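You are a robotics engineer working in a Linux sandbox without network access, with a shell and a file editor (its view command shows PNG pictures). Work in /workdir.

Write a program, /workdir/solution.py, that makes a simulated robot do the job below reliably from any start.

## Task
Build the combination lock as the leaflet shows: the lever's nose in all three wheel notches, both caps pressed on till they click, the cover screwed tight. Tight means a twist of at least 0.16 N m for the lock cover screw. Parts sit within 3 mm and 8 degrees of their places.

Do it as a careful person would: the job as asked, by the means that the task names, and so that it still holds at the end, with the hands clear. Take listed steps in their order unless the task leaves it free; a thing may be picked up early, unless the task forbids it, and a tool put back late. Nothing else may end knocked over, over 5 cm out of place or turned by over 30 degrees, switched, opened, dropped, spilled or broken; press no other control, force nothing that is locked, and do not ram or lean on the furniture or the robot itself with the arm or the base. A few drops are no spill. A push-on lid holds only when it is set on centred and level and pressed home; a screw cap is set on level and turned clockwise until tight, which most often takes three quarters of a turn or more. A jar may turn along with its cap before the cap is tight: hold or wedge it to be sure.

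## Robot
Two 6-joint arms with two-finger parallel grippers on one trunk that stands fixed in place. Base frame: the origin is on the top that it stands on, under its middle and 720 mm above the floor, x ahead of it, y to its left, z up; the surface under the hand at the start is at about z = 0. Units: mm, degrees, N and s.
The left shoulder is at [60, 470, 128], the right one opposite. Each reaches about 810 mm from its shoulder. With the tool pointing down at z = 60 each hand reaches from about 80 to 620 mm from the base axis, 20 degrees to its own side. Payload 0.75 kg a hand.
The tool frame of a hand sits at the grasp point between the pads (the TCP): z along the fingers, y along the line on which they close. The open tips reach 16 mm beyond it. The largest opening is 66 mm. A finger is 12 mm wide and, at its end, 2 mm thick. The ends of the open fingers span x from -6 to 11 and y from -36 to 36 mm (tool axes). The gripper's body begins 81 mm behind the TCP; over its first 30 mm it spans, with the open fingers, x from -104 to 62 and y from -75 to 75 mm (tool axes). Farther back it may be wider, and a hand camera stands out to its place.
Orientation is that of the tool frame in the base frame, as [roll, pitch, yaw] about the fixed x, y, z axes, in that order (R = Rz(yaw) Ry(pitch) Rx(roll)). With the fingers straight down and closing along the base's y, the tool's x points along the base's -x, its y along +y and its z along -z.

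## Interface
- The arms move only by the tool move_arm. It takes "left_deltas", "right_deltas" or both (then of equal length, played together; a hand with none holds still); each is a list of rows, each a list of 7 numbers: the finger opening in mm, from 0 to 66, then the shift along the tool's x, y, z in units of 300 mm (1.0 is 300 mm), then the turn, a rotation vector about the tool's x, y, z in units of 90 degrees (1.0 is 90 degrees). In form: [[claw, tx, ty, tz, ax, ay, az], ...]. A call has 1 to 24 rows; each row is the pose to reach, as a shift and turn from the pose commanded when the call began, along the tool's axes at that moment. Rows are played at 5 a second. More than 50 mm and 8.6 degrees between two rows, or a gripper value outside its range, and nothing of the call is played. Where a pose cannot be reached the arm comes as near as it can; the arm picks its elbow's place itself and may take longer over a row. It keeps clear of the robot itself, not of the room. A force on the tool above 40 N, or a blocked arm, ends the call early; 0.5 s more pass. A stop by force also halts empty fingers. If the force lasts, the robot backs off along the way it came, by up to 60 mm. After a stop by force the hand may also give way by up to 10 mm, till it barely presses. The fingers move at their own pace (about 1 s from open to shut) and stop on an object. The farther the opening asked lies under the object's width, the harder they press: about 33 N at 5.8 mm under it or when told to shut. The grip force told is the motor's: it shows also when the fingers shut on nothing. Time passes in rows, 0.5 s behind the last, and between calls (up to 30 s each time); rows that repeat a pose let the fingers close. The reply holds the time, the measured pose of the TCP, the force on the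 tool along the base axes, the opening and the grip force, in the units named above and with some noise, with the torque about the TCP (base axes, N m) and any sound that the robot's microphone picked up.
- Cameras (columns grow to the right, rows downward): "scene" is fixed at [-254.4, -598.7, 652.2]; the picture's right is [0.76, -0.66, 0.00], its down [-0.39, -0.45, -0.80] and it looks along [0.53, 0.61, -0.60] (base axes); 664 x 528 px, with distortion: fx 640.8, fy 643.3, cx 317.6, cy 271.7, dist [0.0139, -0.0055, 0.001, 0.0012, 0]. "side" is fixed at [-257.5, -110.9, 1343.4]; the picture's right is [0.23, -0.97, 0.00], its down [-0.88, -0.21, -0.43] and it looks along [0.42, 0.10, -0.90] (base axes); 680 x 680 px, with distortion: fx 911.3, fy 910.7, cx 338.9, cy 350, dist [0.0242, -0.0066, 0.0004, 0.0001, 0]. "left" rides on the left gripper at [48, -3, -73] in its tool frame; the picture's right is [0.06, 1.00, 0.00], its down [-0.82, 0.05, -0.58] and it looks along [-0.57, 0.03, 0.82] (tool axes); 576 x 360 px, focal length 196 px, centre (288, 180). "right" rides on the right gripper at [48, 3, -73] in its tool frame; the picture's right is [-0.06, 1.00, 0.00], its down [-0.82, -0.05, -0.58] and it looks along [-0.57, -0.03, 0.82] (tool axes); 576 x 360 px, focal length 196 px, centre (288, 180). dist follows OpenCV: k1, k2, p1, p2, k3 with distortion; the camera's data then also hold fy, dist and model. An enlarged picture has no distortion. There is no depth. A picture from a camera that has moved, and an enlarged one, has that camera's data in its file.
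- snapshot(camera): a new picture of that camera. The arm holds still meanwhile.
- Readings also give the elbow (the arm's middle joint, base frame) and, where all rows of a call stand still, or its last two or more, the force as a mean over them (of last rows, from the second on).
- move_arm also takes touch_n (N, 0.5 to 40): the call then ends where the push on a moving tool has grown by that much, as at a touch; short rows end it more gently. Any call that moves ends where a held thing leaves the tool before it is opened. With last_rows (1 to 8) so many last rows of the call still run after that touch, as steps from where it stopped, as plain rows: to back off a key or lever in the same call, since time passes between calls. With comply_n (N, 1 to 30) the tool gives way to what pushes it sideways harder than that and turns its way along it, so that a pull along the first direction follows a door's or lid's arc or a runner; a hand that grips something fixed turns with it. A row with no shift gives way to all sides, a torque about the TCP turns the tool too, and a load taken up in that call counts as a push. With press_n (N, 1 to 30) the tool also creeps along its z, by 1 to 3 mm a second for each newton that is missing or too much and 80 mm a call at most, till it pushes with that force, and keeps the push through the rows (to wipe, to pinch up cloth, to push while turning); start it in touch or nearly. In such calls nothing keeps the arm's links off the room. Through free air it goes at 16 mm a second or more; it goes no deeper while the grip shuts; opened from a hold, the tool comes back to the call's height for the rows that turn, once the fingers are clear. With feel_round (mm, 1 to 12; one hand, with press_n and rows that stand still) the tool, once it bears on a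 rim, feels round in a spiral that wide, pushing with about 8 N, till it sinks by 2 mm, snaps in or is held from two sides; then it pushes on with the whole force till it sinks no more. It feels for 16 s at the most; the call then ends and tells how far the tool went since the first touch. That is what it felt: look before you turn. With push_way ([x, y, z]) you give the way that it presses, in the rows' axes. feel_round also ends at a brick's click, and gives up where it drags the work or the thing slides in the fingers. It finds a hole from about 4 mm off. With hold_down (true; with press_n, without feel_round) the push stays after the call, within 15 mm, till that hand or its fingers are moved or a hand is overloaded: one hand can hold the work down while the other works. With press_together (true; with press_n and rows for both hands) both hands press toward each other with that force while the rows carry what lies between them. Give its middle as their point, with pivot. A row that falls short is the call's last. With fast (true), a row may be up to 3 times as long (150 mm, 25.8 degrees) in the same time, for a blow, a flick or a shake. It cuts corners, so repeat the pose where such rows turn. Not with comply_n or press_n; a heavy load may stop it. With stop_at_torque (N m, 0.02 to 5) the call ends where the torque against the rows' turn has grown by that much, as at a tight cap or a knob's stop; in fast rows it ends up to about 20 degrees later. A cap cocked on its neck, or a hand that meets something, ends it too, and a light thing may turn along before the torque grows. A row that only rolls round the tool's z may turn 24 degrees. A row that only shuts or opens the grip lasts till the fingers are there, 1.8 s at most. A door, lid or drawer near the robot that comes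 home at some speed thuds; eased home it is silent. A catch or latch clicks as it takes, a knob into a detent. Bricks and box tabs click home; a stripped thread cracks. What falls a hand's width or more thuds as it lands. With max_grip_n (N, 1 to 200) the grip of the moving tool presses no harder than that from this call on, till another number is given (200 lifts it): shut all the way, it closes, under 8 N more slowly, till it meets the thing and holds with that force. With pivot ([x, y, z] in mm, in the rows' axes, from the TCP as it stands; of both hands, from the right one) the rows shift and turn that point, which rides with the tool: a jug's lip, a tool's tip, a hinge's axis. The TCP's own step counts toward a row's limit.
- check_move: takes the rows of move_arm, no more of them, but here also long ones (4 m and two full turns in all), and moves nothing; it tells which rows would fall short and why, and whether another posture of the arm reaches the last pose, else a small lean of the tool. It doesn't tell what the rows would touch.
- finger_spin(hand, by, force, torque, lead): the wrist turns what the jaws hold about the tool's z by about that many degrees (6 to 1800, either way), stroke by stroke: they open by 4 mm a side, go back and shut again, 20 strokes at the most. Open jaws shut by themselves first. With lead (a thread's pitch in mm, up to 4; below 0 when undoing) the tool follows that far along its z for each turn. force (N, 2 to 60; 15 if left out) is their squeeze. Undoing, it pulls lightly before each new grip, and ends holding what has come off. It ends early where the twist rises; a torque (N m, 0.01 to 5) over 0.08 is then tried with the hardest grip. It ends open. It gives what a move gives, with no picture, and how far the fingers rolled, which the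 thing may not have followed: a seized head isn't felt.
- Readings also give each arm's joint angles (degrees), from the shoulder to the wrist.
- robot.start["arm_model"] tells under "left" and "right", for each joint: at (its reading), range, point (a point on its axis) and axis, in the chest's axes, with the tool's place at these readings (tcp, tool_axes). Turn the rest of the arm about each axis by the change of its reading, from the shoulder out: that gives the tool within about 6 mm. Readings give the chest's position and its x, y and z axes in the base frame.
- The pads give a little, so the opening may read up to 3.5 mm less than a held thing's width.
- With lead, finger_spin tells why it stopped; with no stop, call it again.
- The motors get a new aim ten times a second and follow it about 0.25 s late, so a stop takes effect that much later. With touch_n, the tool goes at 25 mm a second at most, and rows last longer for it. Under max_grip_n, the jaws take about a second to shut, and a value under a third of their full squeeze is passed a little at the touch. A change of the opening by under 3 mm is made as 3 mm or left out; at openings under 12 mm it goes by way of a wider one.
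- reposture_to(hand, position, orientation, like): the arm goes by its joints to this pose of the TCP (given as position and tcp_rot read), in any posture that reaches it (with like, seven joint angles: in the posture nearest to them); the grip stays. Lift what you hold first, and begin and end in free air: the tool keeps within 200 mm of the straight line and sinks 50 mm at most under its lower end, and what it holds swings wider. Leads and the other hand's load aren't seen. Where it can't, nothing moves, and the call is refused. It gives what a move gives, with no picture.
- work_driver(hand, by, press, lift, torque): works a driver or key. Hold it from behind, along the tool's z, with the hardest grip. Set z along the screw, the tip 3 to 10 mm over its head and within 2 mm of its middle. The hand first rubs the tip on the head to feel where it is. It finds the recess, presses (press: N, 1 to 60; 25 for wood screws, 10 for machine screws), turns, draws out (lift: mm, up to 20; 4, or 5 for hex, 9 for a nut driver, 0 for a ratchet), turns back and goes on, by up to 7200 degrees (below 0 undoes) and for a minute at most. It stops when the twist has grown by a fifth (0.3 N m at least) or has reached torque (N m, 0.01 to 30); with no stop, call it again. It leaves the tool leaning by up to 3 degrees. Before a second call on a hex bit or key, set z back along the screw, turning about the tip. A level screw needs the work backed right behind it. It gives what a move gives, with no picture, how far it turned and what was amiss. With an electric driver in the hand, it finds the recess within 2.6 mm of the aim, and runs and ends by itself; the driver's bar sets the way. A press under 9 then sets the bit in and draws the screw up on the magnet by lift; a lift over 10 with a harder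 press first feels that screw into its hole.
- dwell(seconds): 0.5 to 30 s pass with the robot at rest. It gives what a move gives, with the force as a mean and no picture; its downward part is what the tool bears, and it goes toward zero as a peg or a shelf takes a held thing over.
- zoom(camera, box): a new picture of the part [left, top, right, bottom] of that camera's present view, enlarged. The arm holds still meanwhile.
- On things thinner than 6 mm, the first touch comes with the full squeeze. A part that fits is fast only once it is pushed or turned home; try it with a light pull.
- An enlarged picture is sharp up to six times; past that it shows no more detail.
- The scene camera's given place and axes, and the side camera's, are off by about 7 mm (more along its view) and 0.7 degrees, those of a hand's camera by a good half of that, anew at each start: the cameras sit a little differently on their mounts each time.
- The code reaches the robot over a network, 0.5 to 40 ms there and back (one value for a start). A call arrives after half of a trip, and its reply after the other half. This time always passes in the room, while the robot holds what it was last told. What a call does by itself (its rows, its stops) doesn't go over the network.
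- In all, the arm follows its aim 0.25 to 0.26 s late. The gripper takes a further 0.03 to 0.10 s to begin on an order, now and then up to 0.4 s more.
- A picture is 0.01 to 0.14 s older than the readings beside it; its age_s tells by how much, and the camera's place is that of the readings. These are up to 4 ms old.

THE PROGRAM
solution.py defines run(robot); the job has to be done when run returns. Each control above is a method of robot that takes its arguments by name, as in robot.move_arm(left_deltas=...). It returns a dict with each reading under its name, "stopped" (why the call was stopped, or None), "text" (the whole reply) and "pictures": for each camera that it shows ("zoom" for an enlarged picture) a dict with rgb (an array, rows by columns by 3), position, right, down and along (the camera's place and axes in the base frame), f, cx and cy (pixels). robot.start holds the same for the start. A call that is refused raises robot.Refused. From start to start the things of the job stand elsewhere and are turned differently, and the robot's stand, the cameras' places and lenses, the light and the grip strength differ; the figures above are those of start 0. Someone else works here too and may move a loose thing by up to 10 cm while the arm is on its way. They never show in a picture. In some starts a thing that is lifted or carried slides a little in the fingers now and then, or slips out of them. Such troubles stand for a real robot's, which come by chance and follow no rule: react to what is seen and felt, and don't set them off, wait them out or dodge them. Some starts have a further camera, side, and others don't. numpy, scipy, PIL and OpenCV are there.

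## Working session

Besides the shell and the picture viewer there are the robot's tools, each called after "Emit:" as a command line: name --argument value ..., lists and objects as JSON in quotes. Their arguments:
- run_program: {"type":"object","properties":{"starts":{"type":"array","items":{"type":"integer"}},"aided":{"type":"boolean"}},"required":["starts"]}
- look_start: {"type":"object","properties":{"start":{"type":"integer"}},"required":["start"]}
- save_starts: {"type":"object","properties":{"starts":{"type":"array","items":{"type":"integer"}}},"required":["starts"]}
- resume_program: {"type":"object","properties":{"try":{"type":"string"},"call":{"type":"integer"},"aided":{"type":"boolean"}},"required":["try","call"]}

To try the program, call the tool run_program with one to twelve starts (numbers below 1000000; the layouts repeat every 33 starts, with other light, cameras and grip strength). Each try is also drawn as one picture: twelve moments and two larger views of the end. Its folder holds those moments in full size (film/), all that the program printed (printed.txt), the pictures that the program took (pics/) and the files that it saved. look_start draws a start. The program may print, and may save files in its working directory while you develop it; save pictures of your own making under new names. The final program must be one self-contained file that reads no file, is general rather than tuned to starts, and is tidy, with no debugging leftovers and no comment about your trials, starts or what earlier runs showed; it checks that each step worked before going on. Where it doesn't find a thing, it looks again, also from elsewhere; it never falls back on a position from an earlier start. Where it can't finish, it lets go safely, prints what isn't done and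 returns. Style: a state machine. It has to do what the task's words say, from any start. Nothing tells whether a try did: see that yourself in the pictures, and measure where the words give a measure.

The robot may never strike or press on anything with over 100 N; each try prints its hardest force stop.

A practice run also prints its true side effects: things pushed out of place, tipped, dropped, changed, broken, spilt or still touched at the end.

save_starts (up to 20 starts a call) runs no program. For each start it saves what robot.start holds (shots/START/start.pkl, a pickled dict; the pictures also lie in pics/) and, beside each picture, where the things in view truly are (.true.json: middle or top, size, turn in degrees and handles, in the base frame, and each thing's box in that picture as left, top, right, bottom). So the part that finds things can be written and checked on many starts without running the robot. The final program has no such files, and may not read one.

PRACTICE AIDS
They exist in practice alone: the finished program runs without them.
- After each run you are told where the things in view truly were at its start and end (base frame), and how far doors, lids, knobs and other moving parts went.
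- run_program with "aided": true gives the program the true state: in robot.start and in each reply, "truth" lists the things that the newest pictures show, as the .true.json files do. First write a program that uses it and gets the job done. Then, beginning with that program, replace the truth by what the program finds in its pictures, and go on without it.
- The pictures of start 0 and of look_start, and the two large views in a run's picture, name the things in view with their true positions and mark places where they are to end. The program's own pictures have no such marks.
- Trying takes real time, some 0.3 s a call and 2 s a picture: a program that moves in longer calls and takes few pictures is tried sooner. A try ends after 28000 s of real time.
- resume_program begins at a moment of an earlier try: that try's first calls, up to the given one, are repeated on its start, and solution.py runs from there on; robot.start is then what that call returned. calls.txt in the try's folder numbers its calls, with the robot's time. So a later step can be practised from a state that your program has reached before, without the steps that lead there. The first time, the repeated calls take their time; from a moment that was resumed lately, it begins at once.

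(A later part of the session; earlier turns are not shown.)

```bash
cd /workdir; echo 86; sed -n '/^\[9[5-9][0-9]\]/,/^\[1030\]/p' runs/042_start86/notes.txt | grep -v "  fit\|  land\|RSS" | cut -c1-220 | head -70; grep -E "^\[(11[0-9][0-9]|12[0-9][0-9])\]" runs/042_start86/notes.txt | cut -c1-330
```

```text
86
[960] CAL 0.22911614710954362 [array([-0.65, -0.22, -0.11,  0.88, -0.05, -4.69]), array([-0.08, -0.21,  0.34,  1.35, -2.38, -3.44])] [array([ 0.02,  0.44, -0.18, -0.14,  0.28,  0.  ]), array([-0.01, -0.45,  0.56, -0.06, 
[960] FOUND screwdriver [(447, -132, 0.76, 0.61)] [ 435.99 -244.37    6.71  -62.6    69.76   65.99]
[960] == choose screwdriver call 960 t 1890.2 real 3008 cpu 299
[960] == plan screwdriver call 960 t 1890.2 real 3008 cpu 299
[960] PLAN screwdriver right 13.7 final tilts [17, 44] [ 36.  31.  88.  16.  51. 123.] [ 53.   9.  93.  36.  46. 125.] pt [-105.17    0.    -20.3 ]
[960] == approach screwdriver call 960 t 1890.2 real 3009 cpu 300
[964] AT screwdriver 0.58 252
[964] == grasp screwdriver call 964 t 1918.9 real 3025 cpu 300
[968]   grip 25.7 29.8 miss [ 0.05  0.   -1.67]
[969] == hand_over screwdriver call 969 t 1932.5 real 3034 cpu 300
[972]   driver in hand [ 0.63 -1.   -0.23 -0.3  -1.02 -0.09] 0.68
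[975]   in giver [-0.61 -1.98 -0.92 -1.35  1.85  0.  ] 0.45
[982] == aim_driver screwdriver call 982 t 1958.9 real 3061 cpu 301
[986]   driver in hand [-6.31 -1.06 -0.6   0.4   2.99  0.01] 0.39
[986]   tip in hand [1.06 6.31 0.6 ] head 0.73 [-0.86 -2.34 -0.  ]
[986] == engage screwdriver call 986 t 1966.0 real 3070 cpu 301
[986]   lean 0.0
[988]   on [ 0.93 -0.89  0.01] [6.5, -16.4, 6.2]
[989]   in [ 0.21 -0.5  -0.88] [1.5, -5.8, 9.1]
[990] == tighten screwdriver call 990 t 1971.0 real 3081 cpu 301
[991]   >> move_arm stopped in row 12 (left hand): the torque grew by the amount asked; the commanded pose is now the measured one
[991] TIGHTEN True [-1.65  1.48 -2.19] turned -40.282871309142664 stopped in row 12 (left hand): the torque grew by the amount asked; the commanded pose is now the measured one
[993] == aim_driver screwdriver call 993 t 1977.2 real 3098 cpu 301
[998]   driver in hand [ 0.89  0.24  0.42 -0.03 -0.59  0.  ] 0.5
[998]   tip in hand [0.82 5.39 0.23] head 0.74 [-0.92 -2.13 -0.02]
[998] == engage screwdriver call 998 t 1983.2 real 3107 cpu 302
[998]   lean 0.0
[1003]   on [-1.23  0.23 -0.51] [6.0, -9.5, 3.1]
[1004]   in [-1.3   0.23 -0.59] [2.7, -5.3, 13.3]
[1005] == tighten screwdriver call 1005 t 1994.3 real 3122 cpu 302
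[1008]   >> move_arm stopped in row 13 (left hand): the held thing left the tool; the commanded pose is now the measured one
[1008] TIGHTEN False [ -1.57   4.29 -10.08] turned -236.1185914005478 stopped in row 13 (left hand): the held thing left the tool; the commanded pose is now the measured one
[1009] TROUBLE tighten Trouble('the screwdriver is not in the fingers')
[1009] == put_back screwdriver call 1009 t 2013.6 real 3177 cpu 302
[1010] == clear screwdriver call 1010 t 2014.6 real 3179 cpu 302
[1018] == survey screwdriver call 1018 t 2027.1 real 3198 cpu 302
[1115] CAL 0.21590362631540122 [array([-0.6 , -0.17, -0.14,  0.87, -0.03, -4.78]), array([-0.03, -0.13,  0.21,  1.31, -2.27, -3.41])] [array([ 0.02,  0.88, -0.04, -0.1 ,  0.22,  0.  ]), array([-0.01, -0.88, -0.22,  0.06,
[1115] FOUND screwdriver [(356, 239, 0.74, 0.54)] [290.91 149.86   7.8  -40.1   80.16  42.27]
[1115] == choose screwdriver call 1115 t 2206.6 real 3405 cpu 326
[1115] == plan screwdriver call 1115 t 2206.6 real 3405 cpu 326
[1115] == look_closer screwdriver call 1115 t 2206.6 real 3406 cpu 327
[1121] CLOSER screwdriver [351. 231.] 3 0.51 [290.8  149.73   7.55 -40.1   80.19  42.24]
[1121] == plan screwdriver call 1121 t 2236.8 real 3439 cpu 339
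[1121] TROUBLE plan Trouble('no grip leads the screwdriver to its place')
[1121] == clear screwdriver call 1121 t 2236.8 real 3440 cpu 340
[1126] == survey screwdriver call 1126 t 2257.2 real 3455 cpu 340
[1215] CAL 0.22177832003370856 [array([-0.63, -0.12, -0.18,  0.84, -0.02, -4.72]), array([-0.04, -0.18,  0.11,  1.28, -2.17, -3.48])] [array([ 0.01,  0.63,  0.47, -0.13,  0.33,  0.  ]), array([-0.01, -0.63, -0.36, -0.02,
[1215] == choose screwdriver call 1215 t 2428.1 real 3611 cpu 359
[1215] == plan screwdriver call 1215 t 2428.1 real 3611 cpu 359
[1215] TROUBLE plan Trouble('no grip leads the screwdriver to its place')
[1215] == clear screwdriver call 1215 t 2428.1 real 3612 cpu 360
[1219] == survey screwdriver call 1219 t 2447.5 real 3625 cpu 360
[1219] WATCHDOG
[1115] CAL 0.21590362631540122 [array([-0.6 , -0.17, -0.14,  0.87, -0.03, -4.78]), array([-0.03, -0.13,  0.21,  1.31, -2.27, -3.41])] [array([ 0.02,  0.88, -0.04, -0.1 ,  0.22,  0.  ]), array([-0.01, -0.88, -0.22,  0.06,  0.02, -0.  ])]
[1115] FOUND screwdriver [(356, 239, 0.74, 0.54)] [290.91 149.86   7.8  -40.1   80.16  42.27]
[1115] == choose screwdriver call 1115 t 2206.6 real 3405 cpu 326
[1115] RSS 488
[1115] == plan screwdriver call 1115 t 2206.6 real 3405 cpu 326
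[1115] == look_closer screwdriver call 1115 t 2206.6 real 3406 cpu 327
[1121] CLOSER screwdriver [351. 231.] 3 0.51 [290.8  149.73   7.55 -40.1   80.19  42.24]
[1121] == plan screwdriver call 1121 t 2236.8 real 3439 cpu 339
[1121] TROUBLE plan Trouble('no grip leads the screwdriver to its place')
[1121] == clear screwdriver call 1121 t 2236.8 real 3440 cpu 340
[1126] == survey screwdriver call 1126 t 2257.2 real 3455 cpu 340
[1126] RSS 488
[1215] CAL 0.22177832003370856 [array([-0.63, -0.12, -0.18,  0.84, -0.02, -4.72]), array([-0.04, -0.18,  0.11,  1.28, -2.17, -3.48])] [array([ 0.01,  0.63,  0.47, -0.13,  0.33,  0.  ]), array([-0.01, -0.63, -0.36, -0.02,  0.06, -0.  ])]
[1215] == choose screwdriver call 1215 t 2428.1 real 3611 cpu 359
[1215] RSS 488
[1215] == plan screwdriver call 1215 t 2428.1 real 3611 cpu 359
[1215] TROUBLE plan Trouble('no grip leads the screwdriver to its place')
[1215] == clear screwdriver call 1215 t 2428.1 real 3612 cpu 360
[1219] == survey screwdriver call 1219 t 2447.5 real 3625 cpu 360
[1219] RSS 488
[1219] WATCHDOG
```

View /workdir/runs/042_start86/film.png

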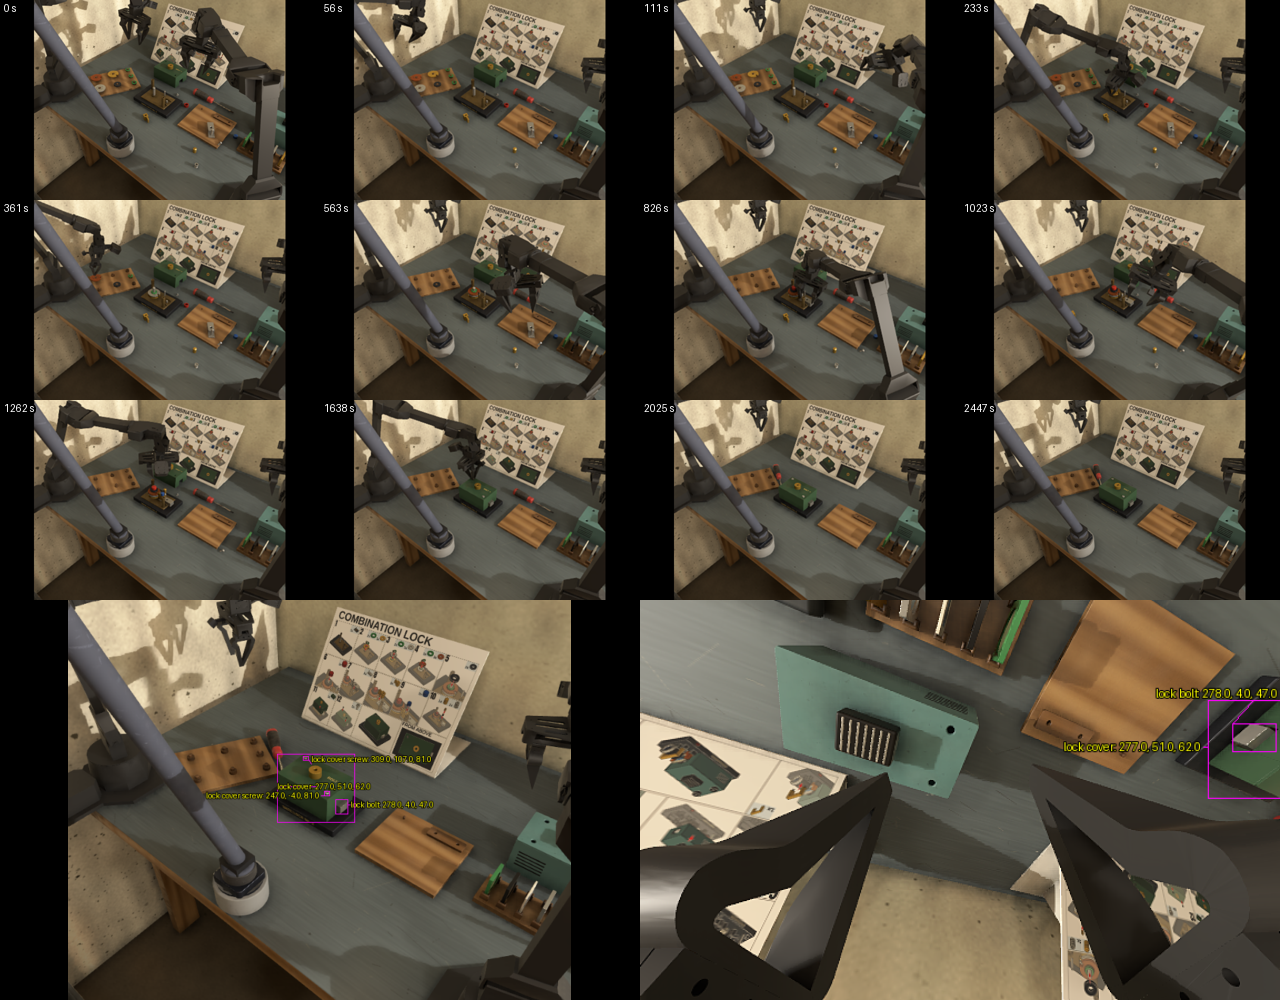

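```bash
cd /workdir; cat src/80_job.py
```

```text
# ---------------------------------------------------------------- the job

NUDGES = [(-1.3, 0), (1.3, 0), (0, 1.3), (0, -1.3), (0, 0), (-2.6, 0), (2.6, 0),
          (-1.5, 1.8), (1.5, -1.8), (-1.5, -1.8), (1.5, 1.8)]
TIGHT_TORQUE, DRIVER_PUSH, SCREW_HEAD, MAX_TROUBLES = 0.33, 13.0, (0, 0, 4.1), 12


class Job(Handling):
    """The state machine: every state is a method that returns the next one.

    To begin:       survey, choose
    To pick up:     plan, (look_closer), (preview), approach, grasp, (set_down and choose again)
    To fit a part:  align, enter, (peck), insert or press or push_in and run_down, inspect, choose
    To tighten:     hand_over, aim_driver, engage, tighten, hand_back, set_down, choose, finish
    After trouble:  (put_back), clear, survey
    """

    def __init__(self, robot):
        super().__init__(robot)
        self.slack_screws = [part for part in self.bench.parts if part.kind is screw]
        self.driver_home = self.fetch = None
        self.shunned, self.troubles = [], []
        self.laps = self.pecks = self.rounds = self.clicks = 0
        self.tries = Counter()
        self.over_seat = self.looked_closer = False

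    def run(self, state):
        while state:
            try:
                if checkpoint(self, state): break #dev
                state = state()
            except Exception as trouble:    # whatever went wrong, the hands have to back out safely
                note_trouble(state, trouble) #dev
                state = self.recover(state, trouble)
        self.report()

    def recover(self, failed, trouble):
        """The state to go on with after a step has failed."""
        self.troubles.append(str(trouble))
        if self.move:
            self.shunned += [pose @ self.move.grip for pose in (self.move.start, self.move.goal)]
        if len(self.troubles) > MAX_TROUBLES + 4:
            return None
        if isinstance(trouble, Strayed):
            self.over_seat = False
            self.part.leads = [(self.lock @ self.part.seat @ shift(*self.part.shape.middle))[:2, 3]]
            return self.look_closer
        return self.clear if self.held is None or failed == self.put_back else self.put_back

    def count(self, step, most):
        """Give up on a step that keeps coming round."""
        self.tries[step] += 1
        if self.tries[step] > most:
            raise Trouble(f'too many tries to {step} the {self.part.name}')

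    def report(self):
        """Print what is not done, if anything."""
        undone = [f'fit the {part.name}' for part in self.bench.parts if not part.fitted]
        undone += [f'tighten {part.name}' for part in self.slack_screws]
        if self.driver_home is not None and not self.driver_is_home():
            undone.append('put the screwdriver back')
        if undone:
            print(f'Not done: {", ".join(undone)}. The last trouble: {self.troubles[-1]}.')
        else:
            print('The lock is built.')

    def driver_is_home(self):
        pose = self.bench.driver.pose
        return pose is not None and (norm(apply(pose, DRIVER.middle) - apply(self.driver_home, DRIVER.middle)) < 20
                                     and angle_between(pose[:3, Z], self.driver_home[:3, Z]) < 12)

    # ------------------------------------------------------------ finding things

    def survey(self):
        """Photograph the bench with both hands, calibrate them and find all things."""
        views = []
        self.laps += 1
        self.move = None
        for arm in self.arms:
            self.park(self.partner(arm))
            arm.opening, arm.mount = WIDE_OPEN, arm.told_mount
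            arm.regain_step()
            box = (SURVEY_BOX * np.tile(arm.frame, 2)).astype(int).tolist()
            for joints in survey_postures(arm, self.laps - 1):
                if not arm.follow(([joints], 40)):
                    raise Trouble('the arm was stopped during the survey')
                views.append(View(arm, self.link.call('zoom', camera=arm.side, box=box)['pictures']['zoom']))
            arm.follow(([arm.inverse(parking(arm))], 40))
        error = calibrate(self.arms, views)
        note('CAL', error, [arm.offset for arm in self.arms], [pose_step(shift(*-arm.shoulder) @ arm.stand) for arm in self.arms]) #dev
        if error > 1.5:
            raise Trouble('the cameras could not be calibrated')
        self.bench.take_stock(Survey(views), self.part)
        edge_maps.cache_clear()
        self.tries.clear()
        return self.choose

    def choose(self):
        """Take the next part of the leaflet, and the screwdriver after the last."""
        part = next((part for part in self.bench.parts if not part.fitted), self.bench.driver)
        if part is not self.part:
            self.part, self.shunned, self.clicks = part, [], self.link.clicks
            self.tries.clear()
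        if not self.slack_screws and self.driver_is_home():
            return self.finish
        return self.plan

    def plan(self):
        """Choose arm and grip, and a place to set the part down if no one grip takes it all the way."""
        part, bench, finishers = self.part, self.bench, self.arms
        self.move = None
        if part.pose is None:
            return self.look_closer
        self.count('plan for', 10)
        if part is not bench.driver:
            goal = self.lock @ part.target
        elif self.slack_screws:
            finishers = [max(self.arms, key=lambda arm: norm(arm.shoulder - bench.lock.middle))]
            goal = shift(300, 0, 210) @ rot(Z, 90 * finishers[0].sign) @ rot(Y, 60) @ shift(z=-120)
        else:
            goal = self.driver_home
        hides_lock = part.kind is cover and norm(part.middle - bench.lock.middle) < 80
        awkward = hides_lock or part.kind.leans(part.pose)
        for trim, lift in ((0, 0), (8, 0.8), (16, 1.6)):    # a flat part may seem to lie a little below its floor
            self.space = bench.space(part, trim)
            self.space.shunned = self.shunned
            task = self.space, self.arms, finishers, part.kind, shift(z=lift) @ part.pose, goal, awkward
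            move = plan_move(*task, [])
            if move.cost > 2 * MOVE_COST:
                move = plan_move(*task, self.stations())
            if np.isfinite(move.cost):
                break
        else:
            if not self.looked_closer:
                part.leads.insert(0, part.middle[:2])
            if part.leads:
                return self.look_closer
            raise Trouble(f'no grip leads the {part.name} to its place')
        self.move, part.pose = move, shift(z=-lift) @ move.start
        m = move; note('PLAN', part.name, m.arm.side, round(m.cost, 1), 'final' if m.final else m.goal[:3, 3], 'tilts', [round(float(angle_between((p @ m.grip)[:3, 2], -UP))) for p in (m.start, m.goal)], m.arm.inverse(m.start @ m.grip).round(), m.arm.inverse(m.goal @ m.grip).round(), 'pt', inv(m.grip)[:3, 3]) #dev
        self.park(self.partner(move.arm))
        return self.preview if part.kind is cover and move.final else self.approach

    def preview(self):
        """Sight the lock from where the cover will go on, since the cover will hide it."""
        seat = inv(self.lock) @ self.move.goal
        self.hover(self.arm, shift(z=HOVER) @ self.move.goal @ self.move.grip, jaw_opening(self.move.width))
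        self.sight_lock()
        self.move.goal = self.lock @ seat
        return self.approach

    def approach(self):
        """Bring the open hand over the part and see exactly how it lies."""
        part, move = self.part, self.move
        self.hover(self.arm, shift(z=HOVER) @ part.pose @ move.grip, jaw_opening(move.width))
        view = look(self.arm, part.shape, part.pose, 10)
        spread = (3, 3, 0.7, 0.3, 0.3, 4)
        found = fit(part.shape, part.pose, [view], spread, 2.5, others=self.others)
        note('AT', part.name, round(found.score, 2), found.seen) #dev
        if part.kind in HOLLOW_KINDS:
            flipped = fit(part.shape, found.pose @ part.shape.flip, [view], spread, 1.5, others=self.others)
            note('  hollow', round(hollowness(part.shape, found.pose, [view], self.others), 2), 'flipped', round(flipped.score, 2), round(part.pose[2, 2], 1)) #dev
            if flipped.score - found.score > 0.3 * hollowness(part.shape, found.pose, [view], self.others) + 0.02:
                part.pose = flipped.pose
                return self.plan
        if found.score < (0.25 if self.looked_closer else 0.42):
            part.leads.insert(0, part.middle[:2])
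            return self.look_closer
        part.pose = found.pose
        return self.grasp

    def look_closer(self):
        """Go to the next spot where the part may be, and look at it from several sides."""
        part, bench, views = self.part, self.bench, []
        part.pose = self.move = None
        if not part.leads:
            raise Trouble(f'the {part.name} is not to be seen')
        spot = part.leads[0]
        part.leads = [lead for lead in part.leads if norm(lead - spot) > 8]
        self.space = bench.space()
        point = np.r_[spot, min(self.space.height[map_cells(spot)], 85) + 5]
        arm, tools = max(((arm, self.space.vantages(arm, point)) for arm in self.arms),
                         key=lambda option: len(option[1]) - norm(option[0].shoulder - point) / 1000)
        self.park(self.partner(arm))
        arm.opening = WIDE_OPEN
        for tool in tools:
            self.travel(arm, tool)
            views.append(take_view(arm, point + (part.shape.radius + 25) * STAR))
        self.looked_closer = bench.identify(part, spot, views)
        return self.plan

    # ------------------------------------------------------------ picking and placing

    def grasp(self):
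        """Shut the fingers on the part, check their opening and lift it."""
        part, move, arm = self.part, self.move, self.arm
        grasp = part.pose @ move.grip
        clear = apply(part.pose, part.shape.corners)[:, Z].max() - apply(grasp, (0, 0, FINGER_TIP))[Z] + 3
        arm.land(grasp, 1.3, clear, tries=3)
        arm.grip(0)
        miss = apply(inv(arm.pose), grasp[:3, 3]) * (1, 0, 1)
        note('  grip', arm.read('grip_width'), arm.read('grip_force'), 'miss', miss) #dev
        if not -6 < arm.read('grip_width') - move.width < 1.5:
            raise Trouble(f'the fingers did not close on the {part.name} as they should')
        self.held = self.gripped = shift(*miss) @ inv(move.grip)
        self.looked_closer = False
        if part.kind is driver and self.driver_home is None:
            self.driver_home = part.pose
        self.rise(arm, HOVER)
        if move.final and part.kind is not driver:
            return self.align
        return self.hand_over if move.final and self.slack_screws else self.set_down

    def set_down(self):
        """Lay the part on the bench and see how it has come to lie."""
        part, move, arm = self.part, self.move, self.arm
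        self.carry(shift(z=24) @ move.goal)
        arm.land(shift(z=9) @ move.goal @ inv(self.held), 2.0, tries=2)
        corners = apply(move.goal, part.shape.corners)
        part.pose = shift(z=min(self.space.height[map_cells(corners)].max() - corners[:, Z].min(), 0)) @ move.goal
        tool = part.pose @ inv(self.held)
        arm.go(shift(z=1 + self.least_lift(shift(z=1) @ tool, 4)) @ tool, 3)
        self.let_go()
        if part.kind.leans(part.pose):
            part.leads = [part.middle[:2]]
            return self.look_closer
        view = look(arm, part.shape, part.pose, 15)
        found = likeliest([fit(part.shape, part.pose, [view], (reach, reach, 0.3, 0.3, 0.3, 8), reach,
                               others=self.others) for reach in (2.5, 7)])
        note('DOWN', part.name, round(found.score, 2)) #dev
        part.pose, part.leads = found.pose, []
        return self.choose

    # ------------------------------------------------------------ fitting a part

    def align(self):
        """Carry the part over its seat and measure both from there."""
        part = self.part
        self.seat = shift(z=-part.drop) @ inv(self.lock) @ self.move.goal
        self.nudge, self.pecks, self.rounds, self.felt_home = np.zeros(2), 0, 0, False
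        self.carry(shift(z=part.entry + 26) @ self.lock @ self.seat)
        self.over_seat = True
        self.arm.land(self.home(part.entry + 12), 1.0, tries=1)
        self.sight_held()
        return self.enter

    def enter(self):
        """Bring the part onto its pin or into its hole."""
        part = self.part
        self.arm.land(self.home(part.entry + 3), 0.8)
        if not self.lower(part.entry - 5) and self.height() > part.entry - 2:
            return self.peck
        return {post_cap: self.press, lever_cap: self.press, screw: self.push_in}.get(part.kind, self.insert)

    def peck(self):
        """Lift off the rim and aim a little to the side."""
        arm = self.arm
        arm.go(self.home(self.part.entry + 12), 6)
        if self.pecks == (5 if self.part.kind is screw else len(NUDGES)):    # touches tip a screw in the fingers
            raise Trouble(f'the {self.part.name} does not find its way in')
        if not arm.in_step:
            arm.regain_step()
        self.sight_held()
        self.nudge = apply(rot(Z, heading(arm.pose[:3, X])), (*NUDGES[self.pecks], 0))[:2]
        self.pecks += 1
        note('  PECK', self.nudge) #dev
        return self.enter

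    def press(self):
        """Push a cap on until it clicks."""
        for depth in (1, 4, 7, 10, 13):
            if self.link.clicks == self.clicks:
                self.lower(-depth)
        if self.link.clicks == self.clicks:
            return self.peck
        self.arm.go(self.home(self.height()), 5)
        self.let_go()
        return self.inspect

    def push_in(self):
        """Push a screw down its hole, and let go while pushing: that keeps its tip centred in the bore."""
        self.nudge = np.zeros(2)
        for height in self.part.drop - np.array([2, 5, 8, 11]):
            self.lower(height)
            if self.height() > height + 5:
                break
        if self.height() > self.part.drop + 4:
            return self.peck
        self.let_go()
        return self.run_down

    def insert(self):
        """Take the part down as far as the fingers can follow it."""
        part = self.part
        lowest = self.least_lift(self.home(), part.drop + 1)
        beyond = 12 if part.kind is cover else 4    # the arm springs up as the lock takes the cover's weight
        for height in np.r_[np.arange(self.height() - 8, lowest + 2, -8), lowest]:
            if not (self.lower(height, beyond) or self.wiggle(beyond) and self.lower(height, beyond)):
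                break
        if self.height() > lowest + 10:
            return self.peck
        self.felt_home = self.height() < 2.5
        self.let_go()
        return self.inspect

    def run_down(self):
        """Turn the standing screw in with the fingertips, stroke by stroke."""
        opening, choices = jaw_opening(11), []
        self.over_seat, self.rounds = True, self.rounds + 1
        tools = rot(Z, np.arange(0, 360, 5)) @ shift(z=FINGER_TIP + 0.7) @ DOWN @ shift(x=-1)
        for arm in self.arms:
            rolls = np.nan_to_num(arm.inverse(self.lock @ self.part.seat @ tools)[:, 5], nan=999)
            tool = tools[abs(rolls + 150 * arm.sign).argmin()]
            cost = self.space.posture_cost(arm, shift(z=np.array([0, 45])) @ self.lock @ self.part.seat @ tool).max()
            choices.append((cost + (arm is not self.arm), arm, tool))
        _, arm, tool = min(choices, key=lambda choice: choice[0])
        self.move.arm = arm
        self.park(self.partner(arm))
        self.hover(arm, shift(z=30) @ self.lock @ self.part.seat @ tool, opening)
        self.sight_seated(0.5 if self.rounds == 1 else 0.3)     # before its first turns it may have toppled
        arm.land(self.lock @ self.part.seat @ tool, 0.7, clear=12)
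        for _ in range(8):
            if arm.grip(0) < 7 or not arm.roll(300 * arm.sign):
                break   # the fingers have slid off the head, as they do once it is seated
            note('  stroke', arm.read('grip_width'), arm.read('torque'), (arm.pose @ inv(tool))[:3, 3] - (self.lock @ self.part.seat)[:3, 3]) #dev
            arm.grip(opening)
            arm.roll(-300 * arm.sign)
        self.let_go()
        return self.inspect

    def inspect(self):
        """See how the part sits in the lock; take it again if it sits wrong."""
        part = self.part
        self.over_seat = False
        view, height = self.sight_seated()
        if part.kind is screw and self.rounds < (3 if height > 3 else 1):
            return self.run_down
        if part.kind is wheel:
            part.pose = find_notch(part.pose, view, self.others)
        if not self.sits_well(height):
            part.pose = shift(z=-np.clip(height, 0, 2)) @ part.pose
            return self.plan
        if part.kind is bolt:
            self.follow_bolt(view)
        part.fitted = True
        self.bench.place_lock(self.lock)
        return self.choose

    def sits_well(self, height):
        """A cap must have clicked; other parts must be down on their seats and turned the right way."""
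        kind = self.part.kind
        if kind in (post_cap, lever_cap):
            return self.link.clicks > self.clicks
        turn = pose_step(inv(self.lock @ self.seat) @ self.part.pose)[3:]
        note('TURN', turn, 'height', round(height, 1), self.felt_home) #dev
        return (height < (6 if self.felt_home or kind is screw else 4)
                and (kind.round or abs(turn[Z]) < (2.5 if kind is wheel else 4))
                and (kind is not cover or norm(turn[:2]) < 1.3))

    def follow_bolt(self, view):
        """The lever and its cap go where the bolt's pin really is."""
        found = fit(BOLT, self.lock @ self.part.seat, [view], (0.7, 0.7, 0.05, 0.02, 0.02, 1), 1.5, others=self.others)
        change = inv(self.lock) @ found.pose @ inv(self.part.seat)
        note('BOLT', pose_step(inv(self.lock @ self.part.seat) @ found.pose)) #dev
        for rider in self.bench.parts:
            if rider.kind in (bolt, lever, lever_cap):
                rider.seat = shift(*apply(change, rider.seat[:3, 3]) - rider.seat[:3, 3]) @ rider.seat

    # ------------------------------------------------------------ the screwdriver

    def hand_over(self):
        """Pass the screwdriver to the hand that will hold it from behind."""
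        move, taker = self.move, self.partner(self.arm)
        self.fetch = move
        self.present(move.goal)
        grips = rot(Z, np.array([90, 270])) @ AXIAL_GRIP
        grip = grips[np.nanargmin(abs(taker.inverse(move.goal @ grips)[:, 5]))]
        self.take_over(Move(taker, move.goal, move.goal, grip, HANDLE_WIDTH), 100)
        return self.aim_driver

    def aim_driver(self):
        """Bring the tip over the head of the next screw."""
        arm, target = self.arm, self.slack_screws[0]
        head = apply(target.pose, SCREW_HEAD)
        pose = self.driving_pose(head)
        self.carry(shift(z=24) @ pose)
        arm.land(shift(z=10) @ pose @ inv(self.held), 1.0, tries=1)
        view = take_view(arm, head + 22 * STAR)
        self.sight_driver(view)
        found = fit(SCREW, target.pose, [view], (2, 2, 0.3, 0.1, 0.1, 0.1), 2.5, others=self.bench.others())
        note('  tip in hand', self.held[:3, 3] - self.gripped[:3, 3], 'head', round(found.score, 2), found.pose[:3, 3] - target.pose[:3, 3]) #dev
        target.pose = found.pose
        return self.engage

    def engage(self):
        """Press the tip into the head. An early touch shows that the tip is farther from the camera than it looked."""
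        self.count('aim', 16)
        arm, head = self.arm, apply(self.slack_screws[0].pose, SCREW_HEAD)
        pose, trim = self.driving_pose(head), arm.trim.copy()
        note('  lean', angle_between(pose[:3, 2], UP)) #dev
        arm.land(shift(z=5) @ pose @ inv(self.held), 0.8)
        arm.go(shift(z=-1) @ pose @ inv(self.held), 3)
        note('  on', (arm.pose @ self.held)[:3, 3] - head, arm.read('wrist_force')) #dev
        arm.go(shift(z=-3) @ pose @ inv(self.held), 1, DRIVER_PUSH)
        note('  in', (arm.pose @ self.held)[:3, 3] - head, arm.read('wrist_force')) #dev
        take_view(arm, head + 14 * STAR) #dev
        early = (arm.pose @ self.held)[Z, 3] - head[Z] - 1.5
        if early < 3:
            return self.tighten
        ray = self.held[:3, 3] - arm.mount[:3, 3]
        self.held, arm.trim = shift(*ray * early / ray[Z]) @ self.held, trim
        arm.go(shift(z=12) @ pose @ inv(self.held), 4)
        return self.engage

    def tighten(self):
        """Turn the screw until the torque rises, or as far as the wrist goes."""
        arm, head = self.arm, apply(self.slack_screws[0].pose, SCREW_HEAD)
        pose = self.driving_pose(head)
        joints = arm.inverse(shift(z=-3) @ pose @ rot(Z, -np.arange(4, 280, 4)) @ inv(self.held))
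        if arm.send([arm.command_for(row, DRIVER_PUSH) for row in joints], stop_at_torque=TIGHT_TORQUE):
            arm.aim = joints[-1]
        stalled = 'torque' in (self.link.reading['stopped'] or '')
        tip = (arm.pose @ self.held)[:3, 3] - head
        note('TIGHTEN', stalled, tip, 'turned', arm.joints[5] - joints[0, 5], self.link.reading['stopped']) #dev
        take_view(arm, head + 14 * STAR) #dev
        self.check_hold()
        arm.go(shift(z=16) @ arm.pose, 4)
        if stalled and norm(tip[:2]) < 7 and tip[Z] < 3:
            self.slack_screws.pop(0)
        return self.aim_driver if self.slack_screws else self.hand_back

    def hand_back(self):
        """Give the screwdriver back to the hand that fetched it."""
        self.rise(self.arm, 20)
        self.present(self.move.start)
        slid = np.clip((self.gripped - self.held)[Z, 3], 0, 6)  # the fingers of the two hands must not meet
        fetch = self.fetch
        self.take_over(Move(fetch.arm, fetch.start, fetch.start, shift(z=-slid) @ fetch.grip, fetch.width), 70)
        return self.set_down

    # ------------------------------------------------------------ backing out and ending

    def put_back(self):
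        """After a failed step, set down what is still in the fingers."""
        self.arm.grip(0)
        if self.holding():
            self.over_seat = False
            if self.move.width == HANDLE_WIDTH:
                self.hand_back()
            else:
                self.rise(self.arm, max(self.part.mouth + 8 - self.underside(), 0))
            self.move.goal = plan_retreat(self.space, self.move, self.part.kind, self.stations())
            self.set_down()
        return self.clear

    def clear(self):
        """Let go, and lift both hands away for a new look."""
        if self.move:
            if self.holding():
                self.feel_down()
            self.let_go()
            if self.over_seat:
                return self.inspect
        for arm in self.arms:
            self.rise(arm, max(170 - arm.pose[Z, 3], 0))
            arm.regain_step()
            try:
                self.park(arm)
            except Trouble:
                arm.follow(([arm.inverse(parking(arm))], 25))
        return self.survey if len(self.troubles) < MAX_TROUBLES else None

    def finish(self):
        """Take both hands clear of the lock."""
        self.space = self.bench.space()
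        for arm in self.arms:
            self.park(arm)


def run(robot):
    job = Job(robot)
    job.run(job.survey)
```

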